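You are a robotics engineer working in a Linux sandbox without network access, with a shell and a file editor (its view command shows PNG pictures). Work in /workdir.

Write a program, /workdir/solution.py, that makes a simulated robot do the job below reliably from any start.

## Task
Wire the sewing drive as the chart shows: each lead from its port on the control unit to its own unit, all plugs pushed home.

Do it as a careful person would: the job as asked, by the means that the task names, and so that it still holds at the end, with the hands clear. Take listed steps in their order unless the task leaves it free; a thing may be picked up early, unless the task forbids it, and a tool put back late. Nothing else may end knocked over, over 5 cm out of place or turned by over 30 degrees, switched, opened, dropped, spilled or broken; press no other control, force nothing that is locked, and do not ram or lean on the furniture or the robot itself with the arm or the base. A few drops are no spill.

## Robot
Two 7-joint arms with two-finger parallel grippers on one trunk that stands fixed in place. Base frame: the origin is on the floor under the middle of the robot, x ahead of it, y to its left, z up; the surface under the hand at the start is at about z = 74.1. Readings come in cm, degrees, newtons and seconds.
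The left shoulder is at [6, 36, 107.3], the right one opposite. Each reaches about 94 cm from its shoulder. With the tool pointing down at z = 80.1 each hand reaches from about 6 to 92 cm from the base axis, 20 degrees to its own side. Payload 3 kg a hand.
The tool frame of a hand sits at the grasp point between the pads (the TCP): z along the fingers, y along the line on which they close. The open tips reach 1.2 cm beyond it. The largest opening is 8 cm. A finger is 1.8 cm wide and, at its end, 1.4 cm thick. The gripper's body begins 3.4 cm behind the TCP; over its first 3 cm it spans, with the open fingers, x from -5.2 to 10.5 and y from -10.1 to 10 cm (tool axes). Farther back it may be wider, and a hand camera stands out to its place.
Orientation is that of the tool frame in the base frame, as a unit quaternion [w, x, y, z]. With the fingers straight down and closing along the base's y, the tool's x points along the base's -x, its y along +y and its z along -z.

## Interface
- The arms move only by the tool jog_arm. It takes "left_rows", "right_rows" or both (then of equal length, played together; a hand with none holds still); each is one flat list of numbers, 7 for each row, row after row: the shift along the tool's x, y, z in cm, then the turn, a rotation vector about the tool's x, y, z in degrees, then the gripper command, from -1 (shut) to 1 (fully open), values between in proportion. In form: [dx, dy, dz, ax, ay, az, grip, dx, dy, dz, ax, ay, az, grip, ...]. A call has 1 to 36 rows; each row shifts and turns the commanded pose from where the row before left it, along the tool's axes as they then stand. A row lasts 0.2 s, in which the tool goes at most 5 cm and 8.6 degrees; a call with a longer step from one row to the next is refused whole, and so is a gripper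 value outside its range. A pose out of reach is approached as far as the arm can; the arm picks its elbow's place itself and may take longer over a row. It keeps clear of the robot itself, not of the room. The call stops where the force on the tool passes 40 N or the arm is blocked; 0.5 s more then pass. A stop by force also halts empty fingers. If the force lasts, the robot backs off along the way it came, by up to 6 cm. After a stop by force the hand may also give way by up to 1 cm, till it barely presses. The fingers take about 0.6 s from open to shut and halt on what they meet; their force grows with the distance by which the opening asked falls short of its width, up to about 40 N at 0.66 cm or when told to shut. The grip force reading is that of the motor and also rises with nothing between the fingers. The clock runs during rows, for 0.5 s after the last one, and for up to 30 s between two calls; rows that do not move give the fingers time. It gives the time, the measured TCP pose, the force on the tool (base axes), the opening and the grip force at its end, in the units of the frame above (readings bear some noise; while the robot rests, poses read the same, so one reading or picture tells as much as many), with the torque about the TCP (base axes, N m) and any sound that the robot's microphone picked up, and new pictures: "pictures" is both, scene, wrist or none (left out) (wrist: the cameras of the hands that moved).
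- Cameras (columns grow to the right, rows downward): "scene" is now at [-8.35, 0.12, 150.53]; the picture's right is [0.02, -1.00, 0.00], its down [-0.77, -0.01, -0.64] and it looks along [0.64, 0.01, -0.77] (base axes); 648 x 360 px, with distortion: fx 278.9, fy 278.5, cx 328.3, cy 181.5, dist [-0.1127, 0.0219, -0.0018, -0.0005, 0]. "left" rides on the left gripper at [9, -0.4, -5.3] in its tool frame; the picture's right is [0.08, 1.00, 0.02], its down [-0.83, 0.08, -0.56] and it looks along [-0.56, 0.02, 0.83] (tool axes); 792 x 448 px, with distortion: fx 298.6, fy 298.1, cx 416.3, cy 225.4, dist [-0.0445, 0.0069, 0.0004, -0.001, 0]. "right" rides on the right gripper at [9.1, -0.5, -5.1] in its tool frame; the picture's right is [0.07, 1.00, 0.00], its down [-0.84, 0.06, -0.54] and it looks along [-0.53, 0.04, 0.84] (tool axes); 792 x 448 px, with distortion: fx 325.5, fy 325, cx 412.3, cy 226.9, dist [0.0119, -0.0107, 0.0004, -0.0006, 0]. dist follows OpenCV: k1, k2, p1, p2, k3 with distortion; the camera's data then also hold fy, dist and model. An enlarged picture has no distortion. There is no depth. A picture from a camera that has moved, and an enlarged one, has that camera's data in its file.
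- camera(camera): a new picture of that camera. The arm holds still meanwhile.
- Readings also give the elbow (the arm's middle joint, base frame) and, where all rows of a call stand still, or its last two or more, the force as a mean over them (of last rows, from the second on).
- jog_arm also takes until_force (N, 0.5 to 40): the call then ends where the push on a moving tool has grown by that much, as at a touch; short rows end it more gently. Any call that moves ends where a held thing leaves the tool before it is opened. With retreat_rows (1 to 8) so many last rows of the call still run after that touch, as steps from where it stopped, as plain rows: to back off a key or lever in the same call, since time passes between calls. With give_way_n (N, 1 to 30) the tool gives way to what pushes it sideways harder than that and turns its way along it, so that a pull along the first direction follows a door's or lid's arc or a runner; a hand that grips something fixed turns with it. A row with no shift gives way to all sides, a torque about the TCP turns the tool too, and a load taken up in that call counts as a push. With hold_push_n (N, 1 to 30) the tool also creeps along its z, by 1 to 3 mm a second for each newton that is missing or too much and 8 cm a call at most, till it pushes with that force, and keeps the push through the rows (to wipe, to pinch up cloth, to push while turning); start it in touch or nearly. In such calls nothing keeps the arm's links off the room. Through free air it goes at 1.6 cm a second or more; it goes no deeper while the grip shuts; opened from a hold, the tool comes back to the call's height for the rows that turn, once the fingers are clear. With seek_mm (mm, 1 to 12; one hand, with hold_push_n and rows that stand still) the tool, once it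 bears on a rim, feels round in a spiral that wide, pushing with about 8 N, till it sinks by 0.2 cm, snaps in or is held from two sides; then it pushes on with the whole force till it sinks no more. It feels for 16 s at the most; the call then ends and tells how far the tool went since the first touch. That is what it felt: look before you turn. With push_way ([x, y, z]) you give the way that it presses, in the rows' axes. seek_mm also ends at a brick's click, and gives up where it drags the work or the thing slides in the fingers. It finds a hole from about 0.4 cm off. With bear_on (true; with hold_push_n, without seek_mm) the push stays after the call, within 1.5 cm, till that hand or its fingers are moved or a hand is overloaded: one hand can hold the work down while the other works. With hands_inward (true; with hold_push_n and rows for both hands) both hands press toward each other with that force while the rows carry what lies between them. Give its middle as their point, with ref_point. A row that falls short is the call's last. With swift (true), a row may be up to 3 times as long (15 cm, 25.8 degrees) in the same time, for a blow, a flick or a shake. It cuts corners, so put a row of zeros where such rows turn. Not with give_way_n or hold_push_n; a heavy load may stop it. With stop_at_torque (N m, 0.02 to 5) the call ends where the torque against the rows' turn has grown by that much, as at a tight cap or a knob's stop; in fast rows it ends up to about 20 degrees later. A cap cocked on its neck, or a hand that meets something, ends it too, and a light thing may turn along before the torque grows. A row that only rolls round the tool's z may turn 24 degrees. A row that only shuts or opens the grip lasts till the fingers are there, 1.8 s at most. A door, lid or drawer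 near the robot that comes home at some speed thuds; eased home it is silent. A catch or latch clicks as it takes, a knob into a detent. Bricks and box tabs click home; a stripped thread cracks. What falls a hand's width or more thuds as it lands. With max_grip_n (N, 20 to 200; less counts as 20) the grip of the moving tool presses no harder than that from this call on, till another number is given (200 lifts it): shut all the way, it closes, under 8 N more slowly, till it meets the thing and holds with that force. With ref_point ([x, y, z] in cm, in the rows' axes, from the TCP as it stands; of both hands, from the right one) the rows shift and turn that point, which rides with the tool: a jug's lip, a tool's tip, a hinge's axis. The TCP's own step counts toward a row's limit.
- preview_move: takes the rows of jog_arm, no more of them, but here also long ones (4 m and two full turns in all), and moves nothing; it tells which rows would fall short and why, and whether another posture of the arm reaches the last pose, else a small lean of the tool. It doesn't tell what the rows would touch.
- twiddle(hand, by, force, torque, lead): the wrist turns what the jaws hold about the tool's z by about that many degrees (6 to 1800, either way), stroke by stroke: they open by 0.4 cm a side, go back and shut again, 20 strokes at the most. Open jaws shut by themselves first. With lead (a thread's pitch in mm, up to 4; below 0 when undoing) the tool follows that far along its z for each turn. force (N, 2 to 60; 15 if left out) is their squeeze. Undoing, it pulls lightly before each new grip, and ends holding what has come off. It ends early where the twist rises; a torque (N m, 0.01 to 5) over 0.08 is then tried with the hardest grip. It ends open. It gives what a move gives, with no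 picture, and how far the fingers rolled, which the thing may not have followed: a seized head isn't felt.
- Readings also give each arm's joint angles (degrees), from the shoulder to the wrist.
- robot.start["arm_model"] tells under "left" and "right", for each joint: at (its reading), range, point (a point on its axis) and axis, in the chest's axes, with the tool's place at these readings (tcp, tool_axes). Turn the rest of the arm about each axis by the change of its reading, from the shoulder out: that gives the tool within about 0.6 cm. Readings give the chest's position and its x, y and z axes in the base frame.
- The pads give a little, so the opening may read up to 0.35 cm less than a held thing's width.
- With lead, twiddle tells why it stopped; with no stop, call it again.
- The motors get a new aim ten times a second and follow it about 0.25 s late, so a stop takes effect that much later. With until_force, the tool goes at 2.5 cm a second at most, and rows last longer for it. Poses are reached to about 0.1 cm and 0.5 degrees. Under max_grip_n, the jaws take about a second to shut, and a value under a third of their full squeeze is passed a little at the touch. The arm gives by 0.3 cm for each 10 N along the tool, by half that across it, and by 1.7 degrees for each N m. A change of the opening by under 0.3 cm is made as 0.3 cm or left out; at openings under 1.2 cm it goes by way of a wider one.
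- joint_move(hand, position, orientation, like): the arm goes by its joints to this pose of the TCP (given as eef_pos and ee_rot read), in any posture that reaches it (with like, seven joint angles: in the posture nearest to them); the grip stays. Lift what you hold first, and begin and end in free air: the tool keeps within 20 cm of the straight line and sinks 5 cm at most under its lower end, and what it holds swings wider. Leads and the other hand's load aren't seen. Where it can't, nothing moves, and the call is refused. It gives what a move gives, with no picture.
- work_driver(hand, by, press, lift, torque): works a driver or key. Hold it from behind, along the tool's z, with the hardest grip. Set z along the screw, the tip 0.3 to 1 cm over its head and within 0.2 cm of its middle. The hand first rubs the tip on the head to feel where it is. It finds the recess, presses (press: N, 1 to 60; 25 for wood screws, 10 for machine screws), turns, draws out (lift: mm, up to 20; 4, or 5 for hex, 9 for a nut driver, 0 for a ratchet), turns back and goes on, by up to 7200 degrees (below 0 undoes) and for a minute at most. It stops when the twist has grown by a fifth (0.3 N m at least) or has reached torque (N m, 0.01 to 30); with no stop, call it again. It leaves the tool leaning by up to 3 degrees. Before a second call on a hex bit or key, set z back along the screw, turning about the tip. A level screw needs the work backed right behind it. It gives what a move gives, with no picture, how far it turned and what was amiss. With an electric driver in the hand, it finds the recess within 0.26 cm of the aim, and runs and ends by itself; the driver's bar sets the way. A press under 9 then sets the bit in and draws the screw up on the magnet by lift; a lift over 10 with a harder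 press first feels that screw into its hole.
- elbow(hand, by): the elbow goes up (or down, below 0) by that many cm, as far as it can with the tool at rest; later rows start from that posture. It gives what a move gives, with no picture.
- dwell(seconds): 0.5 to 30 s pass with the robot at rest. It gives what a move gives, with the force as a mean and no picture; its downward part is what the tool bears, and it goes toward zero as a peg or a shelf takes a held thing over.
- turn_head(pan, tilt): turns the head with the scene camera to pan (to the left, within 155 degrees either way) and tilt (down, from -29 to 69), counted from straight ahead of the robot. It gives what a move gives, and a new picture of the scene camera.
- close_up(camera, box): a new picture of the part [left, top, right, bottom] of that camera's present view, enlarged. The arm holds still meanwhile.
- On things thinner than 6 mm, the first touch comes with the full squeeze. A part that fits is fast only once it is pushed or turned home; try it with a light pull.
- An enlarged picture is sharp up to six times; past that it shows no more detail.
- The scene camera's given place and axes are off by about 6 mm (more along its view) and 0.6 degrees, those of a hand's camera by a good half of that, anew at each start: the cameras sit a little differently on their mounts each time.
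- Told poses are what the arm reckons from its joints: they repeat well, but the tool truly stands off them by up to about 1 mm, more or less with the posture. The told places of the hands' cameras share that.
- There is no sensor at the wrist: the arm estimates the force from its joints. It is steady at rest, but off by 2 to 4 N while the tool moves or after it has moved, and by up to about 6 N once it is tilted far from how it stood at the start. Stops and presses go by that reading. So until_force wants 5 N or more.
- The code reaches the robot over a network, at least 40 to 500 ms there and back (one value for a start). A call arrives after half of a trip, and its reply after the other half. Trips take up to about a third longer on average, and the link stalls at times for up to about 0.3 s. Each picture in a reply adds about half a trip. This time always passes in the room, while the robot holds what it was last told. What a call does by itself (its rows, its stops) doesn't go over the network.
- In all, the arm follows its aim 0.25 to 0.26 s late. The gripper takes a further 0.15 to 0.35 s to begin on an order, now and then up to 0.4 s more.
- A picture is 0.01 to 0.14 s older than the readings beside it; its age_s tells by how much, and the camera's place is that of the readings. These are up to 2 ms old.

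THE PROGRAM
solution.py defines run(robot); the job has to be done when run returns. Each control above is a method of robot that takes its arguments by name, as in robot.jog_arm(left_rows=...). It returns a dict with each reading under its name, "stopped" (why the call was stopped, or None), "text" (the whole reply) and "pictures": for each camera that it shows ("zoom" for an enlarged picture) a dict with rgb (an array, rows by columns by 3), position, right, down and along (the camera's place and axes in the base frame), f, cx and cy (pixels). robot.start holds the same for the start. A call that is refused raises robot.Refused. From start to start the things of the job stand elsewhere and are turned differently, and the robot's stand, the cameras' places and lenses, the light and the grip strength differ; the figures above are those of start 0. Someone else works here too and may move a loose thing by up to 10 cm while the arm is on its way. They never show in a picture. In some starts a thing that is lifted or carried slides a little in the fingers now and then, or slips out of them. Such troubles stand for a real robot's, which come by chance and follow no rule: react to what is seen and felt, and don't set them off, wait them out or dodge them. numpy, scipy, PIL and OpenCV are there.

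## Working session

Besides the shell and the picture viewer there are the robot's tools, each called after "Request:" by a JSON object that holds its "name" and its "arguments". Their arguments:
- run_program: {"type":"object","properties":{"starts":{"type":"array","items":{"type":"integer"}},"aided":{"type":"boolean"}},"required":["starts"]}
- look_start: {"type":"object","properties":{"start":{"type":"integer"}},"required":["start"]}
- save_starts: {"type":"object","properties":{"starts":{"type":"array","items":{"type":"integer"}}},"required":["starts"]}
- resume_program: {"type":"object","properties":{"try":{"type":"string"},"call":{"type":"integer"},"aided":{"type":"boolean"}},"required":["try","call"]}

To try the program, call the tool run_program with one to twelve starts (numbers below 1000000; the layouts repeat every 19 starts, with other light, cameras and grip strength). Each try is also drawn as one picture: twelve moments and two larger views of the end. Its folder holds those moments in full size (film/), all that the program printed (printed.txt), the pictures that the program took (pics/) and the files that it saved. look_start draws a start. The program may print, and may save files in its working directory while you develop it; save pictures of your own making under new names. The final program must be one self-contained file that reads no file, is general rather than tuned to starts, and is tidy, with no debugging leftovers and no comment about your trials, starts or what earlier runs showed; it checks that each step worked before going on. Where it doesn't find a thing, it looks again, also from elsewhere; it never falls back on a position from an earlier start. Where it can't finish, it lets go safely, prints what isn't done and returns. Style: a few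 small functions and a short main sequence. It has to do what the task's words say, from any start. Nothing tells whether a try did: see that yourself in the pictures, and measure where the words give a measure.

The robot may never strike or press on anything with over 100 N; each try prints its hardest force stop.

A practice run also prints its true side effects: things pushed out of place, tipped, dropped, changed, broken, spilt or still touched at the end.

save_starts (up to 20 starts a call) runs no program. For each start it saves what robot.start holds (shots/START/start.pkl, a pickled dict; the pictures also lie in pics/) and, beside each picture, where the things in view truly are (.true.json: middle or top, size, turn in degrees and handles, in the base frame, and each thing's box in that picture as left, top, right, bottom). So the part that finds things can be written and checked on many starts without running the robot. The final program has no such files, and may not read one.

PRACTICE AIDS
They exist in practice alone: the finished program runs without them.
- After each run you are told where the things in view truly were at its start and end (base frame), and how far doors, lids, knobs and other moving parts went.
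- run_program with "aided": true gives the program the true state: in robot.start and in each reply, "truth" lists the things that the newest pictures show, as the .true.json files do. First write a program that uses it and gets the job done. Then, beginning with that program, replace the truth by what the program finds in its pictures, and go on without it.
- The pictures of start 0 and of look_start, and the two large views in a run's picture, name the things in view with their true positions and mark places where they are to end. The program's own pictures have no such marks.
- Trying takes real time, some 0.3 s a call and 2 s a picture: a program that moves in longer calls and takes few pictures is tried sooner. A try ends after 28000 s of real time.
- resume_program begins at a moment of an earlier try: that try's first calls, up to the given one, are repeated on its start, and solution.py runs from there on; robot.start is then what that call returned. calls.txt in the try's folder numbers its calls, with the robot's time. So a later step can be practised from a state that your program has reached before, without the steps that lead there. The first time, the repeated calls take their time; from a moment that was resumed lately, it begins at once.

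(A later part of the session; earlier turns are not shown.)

```bash
cd /workdir && ls && wc -l src/*.py && cat mk.sh && cat src/a_core.py src/b_robot.py
```

```text
aid.py
base.py
bk.py
e1.py
e2.py
e3.py
e4.py
e5.py
ed.py
film.py
frames.pkl
held.pkl
ids.py
kem.py
kin.py
kmock.py
lg.py
mk.sh
mkheld.py
mock.py
montage.py
off.py
pics
runs
sh2.py
shots
show.py
solution.py
src
src_ctx4
src_ctx5
start0
t_arch.py
t_box.py
t_cal.py
t_cast.py
t_chart.py
t_close.py
t_col.py
t_col2.py
t_dim.py
t_grab.py
t_hang.py
t_hang2.py
t_held.py
t_held2.py
t_k.py
t_layout.py
t_lie.py
t_mos.py
t_probe.py
t_push.py
t_room.py
t_sock.py
t_spin.py
t_sv.py
t_swing.py
t_tilt.py
t_top.py
t_top2.py
t_up.py
t_view.py
t_wr.py
t_x.py
v
x1.py
  163 src/a_core.py
  165 src/b_robot.py
   34 src/c_bench.py
   70 src/d_socket.py
   79 src/dev.py
  113 src/e_lead.py
   30 src/f_chart.py
  115 src/g_pick.py
  144 src/h_hang.py
   93 src/i_plug.py
  120 src/j_main.py
 1126 total
cat src/[a-y]_*.py src/dev.py "$@" > solution.py
"""Wires the sewing drive as its chart shows."""
import contextlib
import copy
import itertools

import cv2
import numpy as np
from scipy.optimize import least_squares
from scipy.spatial.transform import Rotation

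inverse, norm = np.linalg.inv, np.linalg.norm
RANDOM = np.random.default_rng(0)


class Setback(Exception):
    """A step did not work."""


def attempt(step, *arguments):
    """Runs a step and tells whether it worked."""
    try:
        step(*arguments)
    except Setback as setback:
        print(f'Setback: {setback}.')
        debug_setback(setback)
        return False
    return True


# Geometry. Poses are 4 x 4 matrices, in cm.

def at(x=0.0, y=0.0, z=0.0):
    pose = np.eye(4)
    pose[:3, 3] = x, y, z
    return pose


def nudges(steps):
    """Poses from rows of a shift and a rotation vector in degrees."""
    poses = np.tile(np.eye(4), (len(steps), 1, 1))
    poses[:, :3, 3] = steps[:, :3]
    poses[:, :3, :3] = Rotation.from_rotvec(steps[:, 3:], degrees=True).as_matrix()
    return poses


def turn(x=0.0, y=0.0, z=0.0):
    return nudges(np.array([[0, 0, 0, x, y, z]], float))[0]


def apply(pose, points):
    return np.asarray(points) @ np.swapaxes(pose[..., :3, :3], -1, -2) + pose[..., None, :3, 3]


def apart(pose, other):
    return norm((pose - other)[:3, 3])


def heading(vector):
    return np.degrees(np.arctan2(vector[1], vector[0]))


def angles(pose):
    """Its turns about z, then x, then y."""
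    return Rotation.from_matrix(pose[:3, :3]).as_euler('ZXY', degrees=True)


def grid(*axes):
    return np.array(list(itertools.product(*axes)), float)


def prism(section, bottom, top, spacing=0.3, taper=1.0):
    """Points on the edges of a prism along z: each with its edge's direction and the normals of the two faces there."""
    up, edges = np.array([0, 0, 1.0]), []
    corners = np.c_[section, np.zeros(len(section))]
    for a, b, c in zip(corners, np.roll(corners, -1, 0), np.roll(corners, -2, 0)):
        face, following = np.cross(b - a, up), np.cross(c - b, up)
        low, high = np.array([a, b]) + bottom * up, taper * np.array([a, b]) + top * up
        edges += [(low[1], high[1], face, following), (*high, up, face), (*low, face, -up)]
    return outline(edges, spacing)


def outline(edges, spacing):
    """Sample points on edges (from, to, normal of the face on the left, normal of the face on the right)."""
    return np.array([(a + (b - a) * (i + 0.5) / count, (b - a) / count, left, right)
                     for a, b, left, right in np.array(edges, float)
                     for count in [int(np.ceil(norm(b - a) / spacing))] for i in range(count)], np.float32)


def ring(radius, corners):
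    arcs = (np.arange(corners) + 0.5) * 2 * np.pi / corners
    return radius * np.c_[np.cos(arcs), np.sin(arcs)]


def oblong(x, y):
    return np.array([(x, y), (-x, y), (-x, -y), (x, -y)]) / 2


DOWN = turn(y=180)


# Vision.

class View:
    """A picture with its camera, undistorted and white-balanced."""

    def __init__(self, picture, shift=0.0, gain=1.0):
        lens = np.array([[picture['f'], 0, picture['cx'] - 0.5],
                         [0, picture.get('fy', picture['f']), picture['cy'] - 0.5], [0, 0, 1]])
        rgb = cv2.undistort(np.asarray(picture['rgb']), lens, np.array(picture.get('dist', np.zeros(5)), float))
        self.rgb = cv2.GaussianBlur(np.float32(rgb * gain), (0, 0), 0.7) + 1
        self.eye = np.float32(picture['position'] + shift)
        self.matrix = np.float32(lens @ [picture['right'], picture['down'], picture['along']])

    def pixels(self, points):
        seen = (np.float32(points) - self.eye) @ self.matrix.T
        return seen[..., :2] / np.maximum(seen[..., 2:], 0.1)

    def colours(self, points):
        """The colours at a table of points; not a number outside the picture."""
        return cv2.remap(self.rgb, self.pixels(points), None, cv2.INTER_LINEAR, borderValue=[np.nan] * 3)

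    def across(self, shape, poses, gap):
        """For each pose of a shape: the colours just inside and outside its silhouette, and each sample's share of it."""
        axes = np.float32(np.swapaxes(poses[:, :3, :3], 1, 2))
        points, along, left, right = (shape[:, i] @ axes for i in range(4))
        points += poses[:, None, :3, 3]
        rays = points - self.eye
        facing = np.float32((left * rays).sum(-1) < 0) - ((right * rays).sum(-1) < 0)
        outward = np.cross(rays, along) * facing[..., None]
        length = norm(outward, axis=-1) + 1e-6
        outward *= (gap * np.resize(np.float32([0.5, 1, 2]), len(shape)) / length)[..., None]
        return self.colours(points - outward), self.colours(points + outward), length / length.sum(1, keepdims=True)


def darker_inside(views, shape, poses, gap):
    """How much darker the pictures are just inside a shape's outline than outside it."""
    total = 1
    for view in views:
        inside, outside, share = view.across(shape, poses, gap)
        contrast = np.tanh(2 * np.log(outside.sum(-1) / inside.sum(-1)))
        total = total * np.nansum(share * contrast, 1).clip(0.01)
    return total ** (1 / len(views))


def search(score, seeds, spread, gaps, rounds=12):
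    """The best pose near the seeds, and its score: random trials round the best so far, ever finer."""
    pool = np.reshape(seeds, (-1, 4, 4))
    for gap, size in zip(np.geomspace(*gaps, rounds), np.geomspace(1, 0.04, rounds)):
        if len(pool) > 12:
            pool = pool[np.argsort(-score(pool, gap))[:12]]
        steps = RANDOM.normal(size=(240, 6)) * spread * size * (RANDOM.random((240, 6)) < 0.7)
        pool = np.concatenate([pool, RANDOM.choice(pool, 240) @ nudges(steps)])
    scores = score(pool, gaps[1])
    return pool[scores.argmax()], scores.max()


def pad_borders():
    """Where the dark pads meet the light fingers of the wide open hand, in the tool frame."""
    edges = []
    for side in (1, -1):
        for ends in ([(0.87, 4.95, 0.85), (0.87, 4.95, -0.5)], [(0.8, 4.83, -0.55), (-0.7, 4.83, -0.55)]):
            edges.append((*(np.array(ends) * [1, side, 1])[::-side], (1, 0, 0), (0, 0, 0)))
    return outline(edges, 0.08)


# The robot.

class Rig:
    """The robot, its newest readings and its two hands."""

    def __init__(self, robot):
        self.robot, self.readings = robot, robot.start
        self.hands = Hand(self, 'left', 1), Hand(self, 'right', -1)

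    def other(self, hand):
        return self.hands[hand is self.hands[0]]

    def call(self, control, **arguments):
        try:
            return getattr(self.robot, control)(**arguments)
        except self.robot.Refused as refusal:
            raise Setback(refusal) from refusal

    def jog(self, rows, **options):
        """Plays rows for one hand or both, till something stops them."""
        for first in range(0, len(next(iter(rows.values()))), 36):
            part = {f'{hand.name}_rows': np.ravel(own[first:first + 36]).tolist() for hand, own in rows.items()}
            self.readings = self.call('jog_arm', **part, **options)
            if self.readings['stopped'] or 'short' in self.readings['text']:
                break

    def move(self, *waypoints, **options):
        """Moves that have to arrive."""
        self.head_for(*waypoints, **options)
        for hand, goal in waypoints[-1].items():
            hand.check_arrival(goal)

    def head_for(self, *waypoints, step=4.0, **options):
        """Straight moves through waypoints, each a dict that gives the same hands a pose."""
        poses = {hand: hand.pose for hand in waypoints[0]}
        rows = {hand: [] for hand in poses}
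        for goals in waypoints:
            changes = {hand: inverse(poses[hand]) @ goals[hand] for hand in poses}
            turns = {hand: hand.turn_between(poses[hand], goals[hand]) for hand in poses}
            count = 1 + int(max(max(norm(changes[hand][:3, 3]) / step, norm(turns[hand]) / 8) for hand in poses))
            for hand, i in itertools.product(poses, range(count)):
                shift = (turn(*-turns[hand] * i / count) @ changes[hand])[:3, 3] / count
                rows[hand].append([*shift, *turns[hand] / count, hand.opening / 4 - 1])
            poses = goals
        self.jog(rows, **options)

    def close_up(self, camera, pixels):
        """An enlarged picture of that part of a camera's view which holds these pixels."""
        size = np.array(self.robot.start['pictures'][camera]['rgb'].shape[1::-1])
        half = size * np.clip((np.ptp(pixels, axis=0) / size).max(), 1 / 6, 1) / 2
        middle = np.clip((pixels.min(0) + pixels.max(0)) / 2, half, size - half)
        box = np.rint([*middle - half, *middle + half]).astype(int).tolist()
        return self.call('close_up', camera=camera, box=box)['pictures']['zoom']


class Hand:
    """One arm with its gripper and camera."""

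    def __init__(self, rig, name, side):
        self.rig, self.name, self.side = rig, name, side
        self.shoulder = np.array([6, 36 * side])
        self.opening, self.plug, self.ready, self.since = 8.0, np.eye(4), False, 0.0
        self.first_view, self.first_pose = View(rig.robot.start['pictures'][name]), self.pose
        self.camera_error, self.gain = np.zeros(3), 1.0

    def reading(self, name):
        return self.rig.readings[f'{self.name}_{name}']

    @property
    def pose(self):
        pose = at(*self.reading('eef_pos'))
        pose[:3, :3] = Rotation.from_quat(np.roll(self.reading('ee_rot'), -1)).as_matrix()
        return pose

    def wrist(self, pose):
        """How far the wrist is wound in a pose, from the middle of its range."""
        return (self.side * heading(pose[:, 0]) + 45) % 360 - 180

    def turn_between(self, start, goal):
        """The rotation vector from one pose to another, the way round that the wrist can go."""
        vector = Rotation.from_matrix((inverse(start) @ goal)[:3, :3]).as_rotvec(degrees=True)
        winding = self.side * (self.wrist(goal) - self.wrist(start))
        return vector * (1 - 360 / norm(vector)) if abs(winding - start[2, :3] @ vector) > 200 else vector

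    def move(self, *poses, **options):
        self.rig.move(*({self: pose} for pose in poses), **options)

    @property
    def holds(self):
        return self.opening == 0 and self.reading('grip_width') > 0.1

    @property
    def cord_ahead(self):
        """Whether the held plug's cord leaves the fingers on the side away from the camera."""
        return self.plug[0, 2] < 0

    def feel(self, pose, force, step=0.4):
        """Goes slowly toward a pose till it meets this force, and tells how far short it stopped."""
        self.rig.head_for({self: pose}, step=step, until_force=force)
        return apart(self.pose, pose)

    def posture(self, pose):
        """Joint angles that reach a pose with the arm little twisted and no joint near its end."""
        model = self.rig.robot.start['arm_model'][self.name]
        pivots, ranges = np.add(model['point'], self.rig.robot.start['chest position']), np.array(model['range'])

        def faults(joints):
            tool = np.eye(4)
            for pivot, axis, change in zip(pivots, np.array(model['axis']), joints - model['at']):
                tool = tool @ at(*pivot) @ turn(*axis * change) @ at(*-pivot)
            miss = (tool @ self.first_pose - pose) * (30, 30, 30, 1)
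            return np.r_[miss.ravel(), joints[[2, 4]] / 150, (2 * (joints - ranges.mean(1)) / np.ptp(ranges, axis=1)) ** 12]
        inward = -self.side * heading(pose[:2, 3] - self.shoulder)
        return least_squares(faults, [inward, 20, 0, 110, 0, 20, self.wrist(pose) + inward - 45], ftol=1e-3).x

    def glide(self, goal):
        """Goes straight to a pose in short joint moves, which bring the arm into an easy posture."""
        start, joints = self.pose, np.array(self.reading('joint angles'))
        change = self.posture(goal) - joints
        for part in np.linspace(0, 1, 2 + int(np.abs(change).max() / 35))[1:]:
            pose = at(*part * (goal - start)[:3, 3]) @ start @ turn(*part * self.turn_between(start, goal))
            orientation = np.roll(Rotation.from_matrix(pose[:3, :3]).as_quat(), 1)
            self.rig.readings = self.rig.call('joint_move', hand=self.name, position=pose[:3, 3].tolist(),
                                              orientation=orientation.tolist(), like=(joints + part * change).tolist())
            self.check_arrival(pose)

    def check_arrival(self, goal):
        miss = inverse(goal) @ self.pose
        if self.rig.readings['stopped'] or norm(miss[:3, 3]) > 1.5 or np.trace(miss) < 3.99:
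            raise Setback(self.rig.readings['stopped'] or f'the {self.name} hand did not get there')

    def travel(self, *poses, **options):
        """Moves through free air; where its joints are wound up, it goes on in another posture."""
        try:
            self.move(*poses, **options)
        except Setback:
            if self.rig.readings['stopped']:
                raise
            self.glide(poses[-1])

    def set_opening(self, opening):
        self.opening, self.ready, self.since = opening, False, self.rig.readings['time']
        self.rig.jog({self: [[0.0] * 6 + [opening / 4 - 1]]})

    def look(self, place, size):
        """A view of a box of this size round a pose."""
        corners = apply(place, grid([-0.5, 0.5], [-0.5, 0.5], [-0.5, 0.5]) * size)
        in_tool = apply(inverse(self.pose), corners) - self.camera_error
        picture = self.rig.close_up(self.name, self.first_view.pixels(apply(self.first_pose, in_tool)))
        return View(picture, self.pose[:3, :3] @ self.camera_error, self.gain)

    def calibrate(self):
        """Corrects the camera's told place and its colour cast by the look of the hand's own fingers."""
        self.camera_error, self.gain = np.zeros(3), 1.0
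        view, borders, span = self.look(self.pose, (3, 14, 3)), pad_borders(), np.linspace(-1.4, 1.4, 15)
        seeds = self.pose @ nudges(grid(span, span, span, [0], [0], [0]))
        seen, score = search(lambda poses, gap: darker_inside([view], borders, poses, gap),
                             seeds, (0.15, 0.15, 0.15, 0, 0, 0), (0.15, 0.02))
        if score < 0.45:
            raise Setback(f'the {self.name} camera does not show its fingers')
        self.camera_error = (inverse(seen) @ self.pose)[:3, 3]
        grey = np.nanmedian(view.colours(apply(seen, grid([0.87], [-5.2, 5.2], [-0.2, 0.2, 0.6]))[None])[0], 0)
        self.gain = grey.mean() / grey
```

```bash
cd /workdir && cat src/j_main.py src/dev.py src/g_pick.py
```

```text
# The job.

def back_off(rig, drive):
    """After a setback: empty hands open and draw back, and both rise clear of the table."""
    for hand in rig.hands:
        if not hand.holds:
            hand.set_opening(max(hand.opening, 2.5))
            rig.head_for({hand: hand.pose @ at(z=-4)}, step=1.5)
        rig.head_for({hand: at(z=max(18 - drive.local(hand.pose)[2], 0)) @ hand.pose}, step=2)


def let_go(rig, drive, lead):
    """Lays down what is still held, if need be right where the hand is."""
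    for hand in rig.hands:
        if hand.holds and not attempt(set_down, rig, drive, lead, hand) and hand.holds:
            attempt(hand.feel, at(z=2.6 - drive.local(hand.pose)[2]) @ hand.pose, 8)
            attempt(hand.set_opening, 4)
            attempt(back_off, rig, drive)


def clear_hands(rig, drive):
    for hand in rig.hands:
        hand.opening = 8
    attempt(rig.head_for, {hand: drive.rest(hand) for hand in rig.hands})
    for hand in rig.hands:
        attempt(hand.glide, drive.rest(hand))


def next_step(rig, drive, lead):
    """Does what comes next for a lead, going by which ends are held and which are plugged in."""
    holding = [hand for hand in rig.hands if hand.holds]
    unready = [hand for hand in holding if not hand.ready]
    if not holding:
        unplug(rig, drive, lead)
    elif len(holding) + len(lead.plugged) < 2:
        take_hanging_plug(rig, drive, lead, holding[0])
    elif unready:
        set_down(rig, drive, lead, min(unready, key=lambda hand: hand.since))
    else:
        plug_in(rig, drive, lead)


def uppermost(leads):
    """The first of the leads or, if it is covered, the one on top of it."""
    lead = leads[0]
    for _ in leads:
        lead = next((other for other in leads if other is not lead and lead.lies_under(other)), lead)
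    return lead


def work_on(rig, drive, lead, loose):
    """Takes a lead step by step till both ends are home, or till it has to be begun anew."""
    if not lead.plugged:
        pick_up(rig, drive, lead, loose)
    setbacks = 0
    for _ in range(16):
        if len(lead.plugged) == 2 or setbacks == 3 or not (lead.plugged or any(hand.holds for hand in rig.hands)):
            return
        setbacks = 0 if attempt(next_step, rig, drive, lead) else setbacks + 1
        if setbacks:
            back_off(rig, drive)


def wire_one(rig, drive, leads):
    """Works on the next of these leads. One that has failed three times waits for the others."""
    lead, loose = min(leads, key=lambda lead: lead.tries // 3), [lead for lead in leads if not lead.plugged]
    if not lead.plugged:
        survey(rig, drive, loose, len(lead.missed))
        lead = uppermost([other for other in loose if other.tries // 3 == lead.tries // 3])
    lead.tries += 1
    note('LEAD', lead.colour)
    if not attempt(work_on, rig, drive, lead, loose):
        attempt(back_off, rig, drive)
    let_go(rig, drive, lead)


def check_wiring(rig, drive, leads):
    """Forgets any plug that is not seen to be home any more."""
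    for lead in leads:
        lead.plugged = {end: seat for end, seat in lead.plugged.items() if is_home(rig, drive, lead, seat)}


def look_round(rig):
    """Calibrates the hand cameras, measures the drive and reads the chart, if need be from several places."""
    for x, y, z in ((44, 48, 102), (38, 56, 98), (48, 62, 108)):
        with contextlib.suppress(Setback):
            rig.move({hand: at(x, y * hand.side, z) @ DOWN for hand in rig.hands})
            for hand in rig.hands:
                hand.calibrate()
            rough = find_drive(View(rig.call('camera', camera='scene')['pictures']['scene']))
            drive = Drive(rig.hands[int(rough[1, 3] < 0)], rough)
            rig.move({hand: at(x, (y + 10) * hand.side, z) @ DOWN for hand in rig.hands})
            colours = read_chart(rig, drive)
            note(colours, drive.scale, drive.frame[:3, 3])
            return drive, [Lead(colours[slot], slot, drive.scale) for slot in (2, 1, 3, 0, 4)]
    return None, []


def unfinished(leads):
    return [lead for lead in leads if len(lead.plugged) < 2]


def run(robot):
    rig = Rig(robot)
    drive, leads = look_round(rig)
    if not drive:
        print('Not done: the drive or its chart was not found, so no lead is plugged in.')
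    for _ in range(ROUNDS):
        if not unfinished(leads):
            return
        attempt(wire_one, rig, drive, unfinished(leads))
        clear_hands(rig, drive)
        debug_scene(rig)
        if not unfinished(leads):
            attempt(check_wiring, rig, drive, leads)
            clear_hands(rig, drive)
    for lead in unfinished(leads):
        print(f'Not done: the {lead.colour} lead is not plugged in at both ends.')


import pickle, time
LOG = []
TAG = ['']
_close_up = Rig.close_up
_look = Hand.look
class _Spy:
    def __init__(s, robot): s._r = robot; s.truth = robot.start.get('truth')
    def __getattr__(s, k):
        a = getattr(s._r, k)
        if k != 'close_up': return a
        def f(**kw):
            r = a(**kw); s.truth = r.get('truth'); return r
        return f
_init = Rig.__init__
def _rig_init(self, robot): _init(self, _Spy(robot))
Rig.__init__ = _rig_init
def _cu(self, camera, pixels):
    import sys
    pic = _close_up(self, camera, pixels)
    names, f = [], sys._getframe(1)
    colour = None
    while f:
        names.append(f.f_code.co_name)
        if colour is None and 'lead' in f.f_locals: colour = getattr(f.f_locals['lead'], 'colour', None)
        f = f.f_back
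    names = [n for n in names if not n.startswith(('_', '<', 'look'))]
    LOG.append(dict(pic=dict(pic), cam=camera, tag=TAG[0] or names[0], colour=colour, shift=0.0, gain=1.0, time=self.readings['time'],
                    poses={h.name: h.pose for h in self.hands}, width={h.name: h.reading('grip_width') for h in self.hands},
                    truth=[t for t in self.robot.truth or [] if 'plug' in t['name']]))
    return pic
Rig.close_up = _cu
def _lk(self, place, size):
    v = _look(self, place, size)
    LOG[-1].update(shift=self.pose[:3, :3] @ self.camera_error, gain=self.gain, place=place)
    v.index = len(LOG) - 1
    return v
Hand.look = _lk
def save_log(): pickle.dump(LOG, open('log.pkl', 'wb'))

RIG = []
NOTES = []
def note(*a):
    NOTES.append(f"{RIG[0].readings['time'] if RIG else 0:6.1f} " + ' '.join(str(x) for x in a))
_init2 = Rig.__init__
def _rig_init2(self, robot): _init2(self, robot); RIG.append(self)
Rig.__init__ = _rig_init2
def save_log():
    for e in LOG:
        if 'rgb' in e['pic']: e['pic']['png'] = cv2.imencode('.jpg', e['pic'].pop('rgb'), [cv2.IMWRITE_JPEG_QUALITY, 97, cv2.IMWRITE_JPEG_SAMPLING_FACTOR, cv2.IMWRITE_JPEG_SAMPLING_FACTOR_444])[1]
    pickle.dump(LOG, open('log.pkl', 'wb')); open('notes.txt', 'w').write('\n'.join(NOTES) + '\n')
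def joints(*hs): note('   joints', *[np.round(h.reading('joint angles')).astype(int).tolist() for h in hs])
np.set_printoptions(suppress=True, linewidth=200)
ROUNDS = 9
LIMIT, MOST = 1250, 6
class TimeUp(Exception): pass
def debug_setback(setback):
    rig = RIG[0]
    note('SETBACK', setback, where(), [l for l in rig.readings['text'].split('\n') if not l.startswith(('left_', 'right_', 'time', 'chest', 'head'))] if 'get there' in str(setback) else ''); joints(*rig.hands); debug_scene(rig)
    if rig.readings['time'] > LIMIT or sum('SETBACK' in n for n in NOTES) > MOST or setback.__cause__ and 'joint' not in str(setback) and 'reach' not in str(setback) and MOST < 99: raise TimeUp
def debug_look(hand, place): hand.look(place, (7, 7, 8)); LOG[-1]['tag'] = 'd_' + __import__('sys')._getframe(1).f_code.co_name
def debug_scene(rig): rig.close_up('scene', np.array([[170, 20], [490, 240]])); LOG[-1]['tag'] = 's_' + __import__('sys')._getframe(1).f_code.co_name
def where():
    import traceback, sys
    return [f'{f.name}:{f.lineno}' for f in traceback.extract_tb(sys.exc_info()[2])][2:-1]
def versus(P, lead):
    T = [t for t in RIG[0].robot.truth or [] if t['name'] == lead.colour + ' plug']
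    if not T: return f'#{len(LOG) - 1}'
    t = min(T, key=lambda t: norm(t['centre'] - P[:3, 3]))
    return f"#{len(LOG) - 1} true {(inverse(P) @ [*t['centre'], 1])[:3].round(2)} tilt {np.degrees(np.arccos(min(P[2, 2], 1))):.0f}/{t['tilt']} yaw {(t['yaw'] - heading(P[:, 1]) + 90) % 180 - 90:.0f}"
_run = run
def run(robot):
    t0 = time.time()
    try: _run(robot)
    except TimeUp: print('time up')
    except Exception as e:
        import traceback; note(traceback.format_exc()); print('CRASH', repr(e))
    finally: note('real', round(time.time() - t0), 'cpu', round(time.process_time())); save_log()


# Picking a lead up.

# From where the hands look over the table: x, and two distances from the middle.
LOOKOUTS = (-15, 28, 18), (-13, 32, 15), (-4, 26, 16), (-14, 44, 33)
PLAY = 1.2


def gripper_points(opening):
    """Points on those parts of a hand that can meet something below it, in the tool frame."""
    fingers = [(x, side * (opening / 2 + y), z) for x in (-0.8, 0, 0.8) for side in (-1, 1)
               for y, z in ((0, 1.2), (0.7, 1.2), (1.4, 1.2), (1.6, -0.6), (2.5, -2.4))]
    across = np.linspace(-10, 10, 15)
    return np.vstack([fingers, grid([-1.4, 1.4], across, [-3.4]), grid([-2.2, 2.2], across, [-4.3]),
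                      grid([-5.2, -3.5], [-1.5, 1.5], [-4.5]), grid([9.3], [-1.5, 1.5], [-4.8]),
                      grid([7.3, 11.2], [-1.5, 1.5], [-6.5]), grid([-4.4, 4.4], [-4, 0, 4], [-10])])


def clearance(points, boxes):
    """For each set of points, the least distance to any of the boxes; below 0 inside one."""
    return np.min([(np.abs(apply(inverse(pose), points)) - np.divide(size, 2)).max(-1).min(-1) for pose, size in boxes], 0)


def plan_grip(hand, plug, size, obstacles, others, cords):
    """The best way to grip a lying plug from above, by its body or else by its sleeve: cost, tool pose and opening."""
    leans = grid([0], [0], [-0.15, 0, 0.15, 0.3], [-12, -8, -4, 0, 4, 8, 12], [-30, -15, 0, 15, 30], [-24, -12, 0, 12, 24])
    grips = []
    for along, width, handicap in ((0, size[1], 0), (-0.7, size[1], 0.1), (0.6, size[1], 0.15), (1.1 * size[2], 0.55, 0.5)):
        spot, opening = apply(plug, [(0, 0, along)])[0], width + PLAY
        for flip in (0, 180):
            level = at(*spot) @ turn(z=heading(plug[:, 2]) + flip)
            wrist = hand.wrist(turn(z=-heading(spot[:2] - hand.shoulder)) @ level @ DOWN)
            caught = (np.abs(apply(inverse(level), cords)) < (1.1, opening / 2 + 0.5, 3)).all(1).sum()
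            poses = level @ nudges(leans) @ at(z=0.85) @ DOWN
            points = apply(poses, gripper_points(opening))
            bite = 1.23 - apply(inverse(poses) @ level, [(0, width / 2, 0), (0, -width / 2, 0)])[..., 2].max(1)
            shortfalls = [0.6 - clearance(points, obstacles), 0.3 - clearance(points, [(plug, size), *others]),
                          0.3 - (points[..., 2].min(1) - plug[2, 3] + size[0] / 2), 0.35 - bite]
            costs = handicap + [6, 30, 20, 20] @ np.clip(shortfalls, 0, None) ** 2 + np.abs(leans[:, 3:]) @ [0.008, 0.004, 0.008]
            grips.append((costs.min() + (wrist / 135) ** 6 + min(caught / 30, 0.8), poses[costs.argmin()], opening))
    return min(grips, key=lambda grip: grip[0])


def survey(rig, drive, leads, misses):
    """Looks over the table with both hands and notes where these leads lie. After a miss it looks from elsewhere."""
    views = {hand: [] for hand in rig.hands}
    ahead, *asides = LOOKOUTS[misses % len(LOOKOUTS)]
    for aside in asides:
        rig.move({hand: drive.over(ahead, aside * hand.side, 26) for hand in rig.hands})
        for hand in rig.hands:
            views[hand].append(hand.look(drive.frame @ at(-5, aside * hand.side), (50, 80, 0)))
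    flat = [np.nan_to_num(view.colours(drive.table)) for hand in rig.hands for view in views[hand]]
    bare = [np.float32(cv2.medianBlur(np.uint8(rgb.clip(0, 255)), 61)) for rgb in flat]
    for lead in leads:
        found = [plug for hand in rig.hands for plug in lead.lying_plugs(views[hand], drive)]
        lead.lying, lead.traces = [], [*map(lead.trace, flat, bare)]
        for pose, score in sorted(found, key=lambda plug: 0.1 * lead.misses(plug[0]) - plug[1]):
            if score > 0.3 and len(lead.lying) < 2 and all(apart(pose, other) > 1.2 for other, _ in lead.lying):
                lead.lying.append((pose, score))
        note('survey', lead.colour, [(p[:3, 3].round(1).tolist(), round(float(s), 2)) for p, s in lead.lying])


def choose_plug(hands, drive, lead, leads):
    """The hand, the lying plug, the tool pose and the opening for the easiest grip on a lead."""
    clearest, choices = max([0.55] + [score for _, score in lead.lying]), []
    for plug, score in lead.lying:
        hand = min(hands, key=lambda hand: norm(plug[:2, 3] - hand.shoulder))
        others = [(pose @ at(z=-0.4), other.size + (0, 0, 1.6)) for other in leads for pose, _ in other.lying if pose is not plug]
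        cost, grip, opening = plan_grip(hand, plug, lead.size, drive.obstacles(), others, drive.cords)
        note('choice', plug[:3, 3].round(2), round(float(score), 2), 'cost', round(cost, 2), round(opening, 1), (inverse(plug) @ grip)[2, 3].round(1), versus(plug, lead))
        if score > 0.25 and cost < 8:
            choices.append((cost + lead.misses(plug) + 8 * max(0.85 * clearest - score, 0), hand, plug, grip, opening))
    if not choices:
        lead.missed.append(lead.lying[0][0] if lead.lying else drive.frame)
        raise Setback(f'no {lead.colour} plug is seen within reach of the fingers')
    return min(choices, key=lambda choice: choice[0])[1:]


def look_closer(hand, drive, leads, plug, grip):
    """Measures the plugs near this one again from close by."""
    above, views = at(*plug[:3, 3]) @ turn(z=heading(-grip[:, 0])), []
    hand.move(above @ at(z=24) @ DOWN)
    for x, y, z in ((-4, 3, 16), (0, -2, 11)):
        while clearance(apply(above @ at(x, y, z) @ DOWN, gripper_points(hand.opening)), drive.obstacles()) < 2:
            z += 1
        hand.move(above @ at(x, y, z) @ DOWN)
        views.append(hand.look(plug, (2, 13, 13)))
    for lead in leads:
        lead.lying = [lead.find_lying(views, pose, drive) if apart(pose, plug) < 5 else (pose, 0) for pose, _ in lead.lying]


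def pick_up(rig, drive, lead, leads):
    """Takes a lead from the table by one end."""
    covered = np.zeros(drive.table.shape[:2]) + sum(sum(other.traces) for other in leads if other is not lead)
    drive.cords = drive.table[covered > 1]
    hand, plug, grip, _ = choose_plug(rig.hands, drive, lead, leads)
    rig.other(hand).move(drive.rest(rig.other(hand)))
    look_closer(hand, drive, leads, plug, grip)
    _, plug, grip, hand.opening = choose_plug([hand], drive, lead, leads)
    width = hand.opening - PLAY
    lead.missed.append(plug)
    hand.move(at(z=7) @ grip @ at(z=-2.5), grip @ at(z=-2.5), step=2)
    short = hand.feel(grip, 10)
    note('down', round(short, 2), hand.opening, grip[:3, 2].round(2)); debug_look(hand, plug)
    if short > 0.6:
        raise Setback('the fingers met something on their way down')
    hand.set_opening(0)
    hand.plug = inverse(hand.pose) @ plug
    note('picked', hand.reading('grip_width'))
    if not hand.holds or not -0.7 < hand.reading('grip_width') - width < 0.12:
        hand.set_opening(width + PLAY)
        raise Setback(f'the grip on the {lead.colour} plug failed')
    lead.missed.clear()
    hand.move(at(z=24) @ hand.pose, step=1, until_force=15)
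```

```bash
cd /workdir && cat src/c_bench.py src/d_socket.py src/e_lead.py src/f_chart.py
```

```text
# The drive. Its frame lies on the table under the control unit's middle port, x away from the robot.

# Blocks as x, y, depth, width, height: control unit, needle sensor, motor, foot lifter, pedal unit, key panel, lamp.
BLOCKS = [(-0.8, 0, 7, 20, 4.9), (9.3, 0, 4.8, 9, 5.9), (17, 0, 10, 11, 9.5), (8.3, 28.5, 7.6, 4.6, 4.5),
          (8.3, 17.5, 7.6, 6.4, 4), (8.3, -18.5, 8, 8.8, 3), (8.3, -30, 8, 4.8, 3.5)]
# What stands out from them: the lifter's cylinder, the pedal's lever, the lamp's neck, the motor's handwheel.
FITTINGS = [(12, 28.5, 6, 3.2, 7.6), (14, 17.5, 9, 2.2, 5), (12, -30, 4, 3, 19), (17, -7, 7, 3, 9)]
UNIT_SOCKETS = (6.4, 28.5, 4.5), (6.4, 17.5, 3.95), (9.6, 0, 5.95), (6.4, -18.5, 3.0), (6.4, -30, 3.5)
PITCH = 3.8
TABLE_HEIGHT = 74.1


def find_drive(view):
    """The drive's rough frame: where its grey blocks fit best on the warm-coloured table."""
    ahead, aside = np.arange(-45, 55, 0.5), np.arange(-70, 70, 0.5)
    table = grid(ahead, aside, [0]).reshape(len(ahead), len(aside), 3)
    pattern = np.ones((84, 168), np.float32)
    for x, y, depth, width, height in BLOCKS:
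        corners = grid([x - depth / 2, x + depth / 2], [y - width / 2, y + width / 2], [0, height])
        as_seen = corners[:, :2] + (corners[:, :2] + [70, 0]) * corners[:, 2:] / 72
        cv2.fillConvexPoly(pattern, cv2.convexHull(np.int32(np.rint(2 * as_seen[:, ::-1] + [84, 28]))), 0)
    fits = []
    for yaw in range(-24, 25, 2):
        frame = at(62, 0, TABLE_HEIGHT) @ turn(z=yaw)
        red, _, blue = np.moveaxis(view.colours(apply(frame, table)), -1, 0)
        warmth = np.nan_to_num((red - blue) / (red + blue + 20)).clip(0.03, 0.15)
        _, score, _, (column, row) = cv2.minMaxLoc(cv2.matchTemplate(warmth, pattern, cv2.TM_CCOEFF_NORMED))
        fits.append((score, frame @ at(*table[row + 28, column + 84])))
    score, frame = max(fits, key=lambda fit: fit[0])
    if score < 0.4:
        raise Setback('the drive is not in view')
    return frame


def mouth(is_round, scale, aside=0.0):
    """The outline of a socket's mouth."""
    return prism(scale * ((ring(0.31, 16) if is_round else oblong(0.9, 1.25)) + (0, aside)), -0.001, 0, 0.12)


def hollows(view, place):
    """The view with only that left dark which a lighter rim the size of a socket encloses."""
    extent = np.ptp(view.pixels(apply(place, [(0.5, 0, 0), (-0.5, 0, 0), (0, 0.9, 0), (0, -0.9, 0)])), axis=0)
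    view = copy.copy(view)
    view.rgb = view.rgb / cv2.morphologyEx(view.rgb, cv2.MORPH_CLOSE, np.ones(np.int32(extent[::-1].clip(3, 400)) | 1))
    return view


def find_socket(views, shape, guess, reach, sure, twist=0):
    """The pose of a socket within reach of a guess."""
    views = [hollows(view, guess) for view in views]
    seeds = guess @ nudges(grid(*(np.linspace(-r, r, min(int(8 * r) | 1, 19)) for r in reach), [0], [0], [0]))
    socket, score = search(lambda poses, gap: darker_inside(views, shape, poses, gap),
                           seeds, (0.15, 0.15, 0.15, 0, 0, twist), (0.15, 0.025))
    note(f'socket {score:.2f}', (inverse(guess) @ socket)[:3, 3].round(2), round(heading((inverse(guess) @ socket)[:, 0]), 1))
    if score < sure:
        raise Setback('a socket is not to be seen')
    return socket


class Drive:
    """Where the drive stands and how large its parts are, measured on the control unit's row of ports."""

    def __init__(self, hand, rough):
        views = []
        for aside in (7, -5):
            hand.move(rough @ at(-2, aside * hand.side, 20) @ DOWN)
            views.append(hand.look(rough @ at(z=5), (9, 23, 2)))
        middle_three = np.vstack([mouth(False, 1.03, aside)[::3] for aside in (-PITCH, 0, PITCH)])
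        middle = find_socket(views, middle_three, rough @ at(z=5), (4, 3.5, 2), 0.15, 3)
        left, right = (find_socket(views, mouth(True, 1.03), middle @ at(y=aside), (0.6, 1.2, 0.6), 0.15)[:3, 3]
                       for aside in (7.8, -7.8))
        self.scale = norm(left - right) / (4 * PITCH)
        self.frame = at(*(left + right) / 2) @ turn(z=heading(left - right) - 90) @ at(z=-4.95 * self.scale)
        self.middle = -(self.frame @ at(-12))[1, 3] / self.frame[1, 1]
        self.table = apply(self.frame, grid(range(-240, 100), range(-520, 520), [3]) / 10).reshape(340, 1040, 3)
        self.cords, self.leads = np.zeros((0, 3)), []

    def socket(self, slot, end):
        x, y, height = UNIT_SOCKETS[slot] if end == 'unit' else (0, (2 - slot) * PITCH * self.scale, 4.95)
        return self.frame @ at(x, y, height * self.scale)

    def local(self, pose):
        return (inverse(self.frame) @ pose)[:3, 3]

    def over(self, x, y, z, yaw=0, lean=0):
        """A tool pose over the table."""
        return self.frame @ at(x, y, z) @ turn(z=yaw) @ turn(y=-lean) @ DOWN

    def facing(self, hand, x, y, z, lean=0):
        """A pose in which a hand's cord points toward the other hand, and the tool leans away from it."""
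        if hand.cord_ahead:
            return self.over(x, y, z, -70 * hand.side, lean)
        return self.over(x, y, z, 55 * hand.side - heading(self.frame[:, 0]), -lean)

    def rest(self, hand):
        return self.over(-12, self.middle + 36 * hand.side, 26)

    def obstacles(self):
        """Its parts and the plugs that stand in them, as boxes: pose and size."""
        parts = [(self.frame @ at(x, y), self.scale * np.array([depth, width, 2 * height]))
                 for x, y, depth, width, height in BLOCKS + FITTINGS]
        return parts + [(seat, (2, 2, 8)) for lead in self.leads for seat in lead.plugged.values()]


# The leads. A plug's frame lies in the middle of its body, z toward the cord and y along its width.

# For each colour: its hue, how far that may stray, and the saturation from which on it counts.
COLOURS = {'red': (2, 15, 0.35), 'yellow': (46, 15, 0.4), 'green': (125, 35, 0.13), 'blue': (222, 20, 0.25), 'white': None}
# How its red, green and blue differ from the table's.
CONTRASTS = {'red': (1, -1.3, 0.3), 'yellow': (0.6, 1, -1), 'green': (-1.3, 1.3, 0), 'blue': (-0.6, -0.4, 1), 'white': (0.2, 0.9, 0.1)}


def likeness(rgb, colour):
    """From 0 to 1, how well a table of colours matches a lead's colour."""
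    hue, saturation, value = cv2.split(cv2.cvtColor(np.nan_to_num(rgb), cv2.COLOR_RGB2HSV))
    if COLOURS[colour] is None:
        return (2 - saturation / 0.15).clip(0, 1) * (value / 60 - 0.8).clip(0, 1)
    own_hue, stray, palest = COLOURS[colour]
    return (1.7 - np.abs((hue - own_hue + 180) % 360 - 180) / stray).clip(0, 1) * (5 * (saturation - palest)).clip(0, 1)


def difference(rgb, other):
    return np.tanh(2.5 * norm(np.log((rgb + 15.0) / (other + 15.0)), axis=-1))


def gaps_in(trace):
    """Where a traced cord is broken, and goes straight on after the break."""
    bridged = np.zeros_like(trace)
    for way, reach in itertools.product(ring(1, 40)[:20], (5, 8, 12)):
        both_sides = np.zeros((41, 41), np.uint8)
        both_sides[tuple(np.int32(20.5 + np.outer(way, np.outer([-1, 1], [reach, reach + 3, reach + 6]))))] = 1
        bridged |= cv2.erode(trace, both_sides, borderValue=0)
    return bridged > trace


class Lead:
    """A lead, its place in the chart, and the look of its plugs."""

    def __init__(self, colour, slot, scale):
        self.colour, self.slot, self.is_round = colour, slot, slot in (0, 4)
        self.size = scale * np.array((1.3, 1.3, 2.7) if self.is_round else (1.35, 1.75, 2.7))
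        rounded = np.repeat(oblong(1.05, 1.45), 2, 0) + ring(0.16, 8)
        body, nose, length = (ring(0.672, 16), ring(0.25, 8), 0.82) if self.is_round else (rounded, oblong(0.85, 1.15), 1.25)
        sleeve = np.vstack([prism(ring(0.39, 8), 1.34, 2.34, 0.4, taper=0.65), prism(ring(0.17, 4), 2.34, 3.5)])
        metal = prism(nose, -1.34 - length, -1.34, 0.4)
        painted = np.vstack([prism(body, -1.34, 1.34, 0.4), sleeve[sleeve[:, 1, 2] > 0]])
        self.shape = np.vstack([painted, metal[metal[:, 0, 2] < -1.35]]) * np.float32(scale)
        self.painted = np.arange(len(self.shape)) < len(painted)
        self.core = scale * grid([0], [-0.3, 0.3], [-0.9, -0.3, 0.3, 0.9])
        self.nose, self.seat = scale * length, at(z=1.35 * scale)
        self.lying, self.missed, self.traces, self.plugged, self.tries = [], [], [], {}, 0

    def misses(self, plug):
        """How often it could not be picked up at this place."""
        return sum(apart(plug, missed) < 1 for missed in self.missed)

    def match(self, views, poses, gap):
        """How well the pictures show a plug at each of these poses."""
        total = 1
        for view in views:
            inside, outside, share = view.across(self.shape, poses, gap)
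            paint = likeness(inside, self.colour) * (1 - 0.5 * likeness(outside, self.colour))
            filled = likeness(view.colours(apply(poses, self.core)), self.colour).mean(1)
            total = total * (filled * np.nansum(share * difference(inside, outside) * np.where(self.painted, paint, 0.7), 1)).clip(0.02)
        return total ** (1 / len(views))

    def find(self, views, seeds, spread, gaps=(0.3, 0.05), rounds=20, doubt=lambda poses: 0):
        """The pose of a plug near the seeds, and how well it shows. Doubtful poses have to show better."""
        return search(lambda poses, gap: self.match(views, poses, gap) * (1 - 0.2 * np.tanh(doubt(poses))),
                      seeds, spread, gaps, rounds)

    def find_lying(self, views, seeds, drive, *fineness):
        """The same for a plug that most likely lies flat on the table."""
        return self.find(views, seeds, (0.25, 0.3, 0.4, 10, 5, 12), *fineness,
                         doubt=lambda poses: 1.5 * np.abs(poses[:, 2, 3] - drive.frame[2, 3] - self.size[0] / 2))

    def trace(self, rgb, table):
        """Which pixels of a picture show this lead, given the bare table's colours."""
        unblurred = (table + (1.7 if COLOURS[self.colour] else 1.15) * (rgb - table)).clip(0)
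        stands_out = np.log((rgb + 10) / (table + 10)) @ CONTRASTS[self.colour] > 0.25
        on_table = cv2.cvtColor(table, cv2.COLOR_RGB2HSV)[..., 1] > 0.15
        trace = cv2.medianBlur(np.uint8(on_table & stands_out & (likeness(unblurred, self.colour) > 0.5)), 3)
        _, pieces, extents, _ = cv2.connectedComponentsWithStats(trace)
        return trace * (extents[:, 2:4].max(1) > 30)[pieces]

    def lies_under(self, other):
        hidden, hiding = (sum((gaps_in(below) * above).sum() for below, above in zip(lower.traces, upper.traces))
                          for lower, upper in ((self, other), (other, self)))
        return hidden > hiding + 4

    def blobs(self, views, drive):
        """The places on the table that look most like a plug-sized patch of the lead's colour."""
        places = apply(drive.frame, grid(np.linspace(-26, 16, 120), np.linspace(-63, 63, 360), [0.8])).reshape(120, 360, 3)
        strength = 1
        for view in views:
            rgb = np.nan_to_num(view.colours(places))
            around = cv2.medianBlur(np.uint8(rgb.clip(0, 255)), 19)
            on_table = cv2.blur(cv2.cvtColor(rgb, cv2.COLOR_RGB2HSV)[..., 1], (13, 13)) > 0.15
            strength = strength * on_table * likeness(rgb, self.colour) * difference(rgb, around)
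        strength = cv2.GaussianBlur(cv2.erode(strength, np.ones((3, 3))), (0, 0), 1)
        peaks = (strength == cv2.dilate(strength, np.ones((5, 5)))) & (strength > 0.005)
        peaks[peaks] = clearance(places[peaks][:, None], drive.obstacles()) > -0.3
        return places[peaks][np.argsort(-strength[peaks])[:16]]

    def lying_plugs(self, views, drive):
        """What may be plugs on the table, each as its pose and how well it shows."""
        ways = nudges(grid([-0.6, 0, 0.6], [-0.6, 0, 0.6], [0], [0], [0], range(0, 360, 20))) @ turn(y=90)
        seeds = np.reshape([at(*blob) @ ways for blob in self.blobs(views, drive)], (-1, 4, 4))
        scores, plugs = self.match(views, seeds, 0.3) if len(seeds) else np.zeros(1), []
        for _ in range(4):
            if scores.max() > 0.15:
                seed = seeds[scores.argmax()]
                plugs += [self.find_lying(views, seed @ turn(x=flip), drive, (0.3, 0.12), 10) for flip in (0, 180)]
                scores[norm(seeds[:, :3, 3] - seed[:3, 3], axis=1) < 1.1] = 0
        return plugs


def upright_bars(rgb, colour):
    """The three places where a picture looks most like a narrow upright bar of a colour: column, row and strength."""
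    narrow = 255 * rgb / cv2.morphologyEx(rgb, cv2.MORPH_CLOSE, np.ones((1, 15)))
    upright = cv2.GaussianBlur(cv2.blur(likeness(narrow, colour), (5, 45)), (0, 0), 1.5)
    rows, columns = np.nonzero((upright == cv2.dilate(upright, np.ones((31, 15)))) & (upright > 0.15))
    return sorted(zip(columns, rows, upright[rows, columns]), key=lambda bar: -bar[2])[:3]


def read_chart(rig, drive):
    """The leads' colours from the left port to the right one, as the chart's five evenly spaced bars show them."""
    board = apply(drive.frame @ at(30, 26, 13) @ turn(y=-75), grid(range(56, -56, -1), range(150, -150, -1), [0]) / 4)
    view = View(rig.close_up('scene', View(rig.robot.start['pictures']['scene']).pixels(board)))
    rgb, coloured = np.nan_to_num(view.colours(board.reshape(112, 300, 3)), nan=1), [*filter(COLOURS.get, COLOURS)]

    def on_chart(bar):
        paper, band = (cv2.getRectSubPix(rgb, (9, 9), (bar[0], bar[1] + down)) for down in (0, 40))
        return np.median(paper) / np.median(band)
    for bars in map(np.array, itertools.product(*(upright_bars(rgb, colour) for colour in coloured))):
        order = np.argsort(bars[:, 0])
        steps = np.diff(bars[order], axis=0)
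        pitch = np.median(steps, axis=0)
        gaps = np.rint(steps[:, :1] / max(pitch[0], 1))
        if 22 < pitch[0] < 42 and gaps.min() > 0 and gaps.sum() < 5 and (np.abs(steps - gaps * pitch)[:, :2] < (4, 12)).all():
            last = on_chart(bars[order[3]] + pitch) > on_chart(bars[order[0]] - pitch)
            colours = [coloured[i] for i in order]
            colours.insert(1 + gaps.argmax() if gaps.max() > 1 else 4 * last, 'white')
            return colours
    raise Setback('the chart cannot be read')
```

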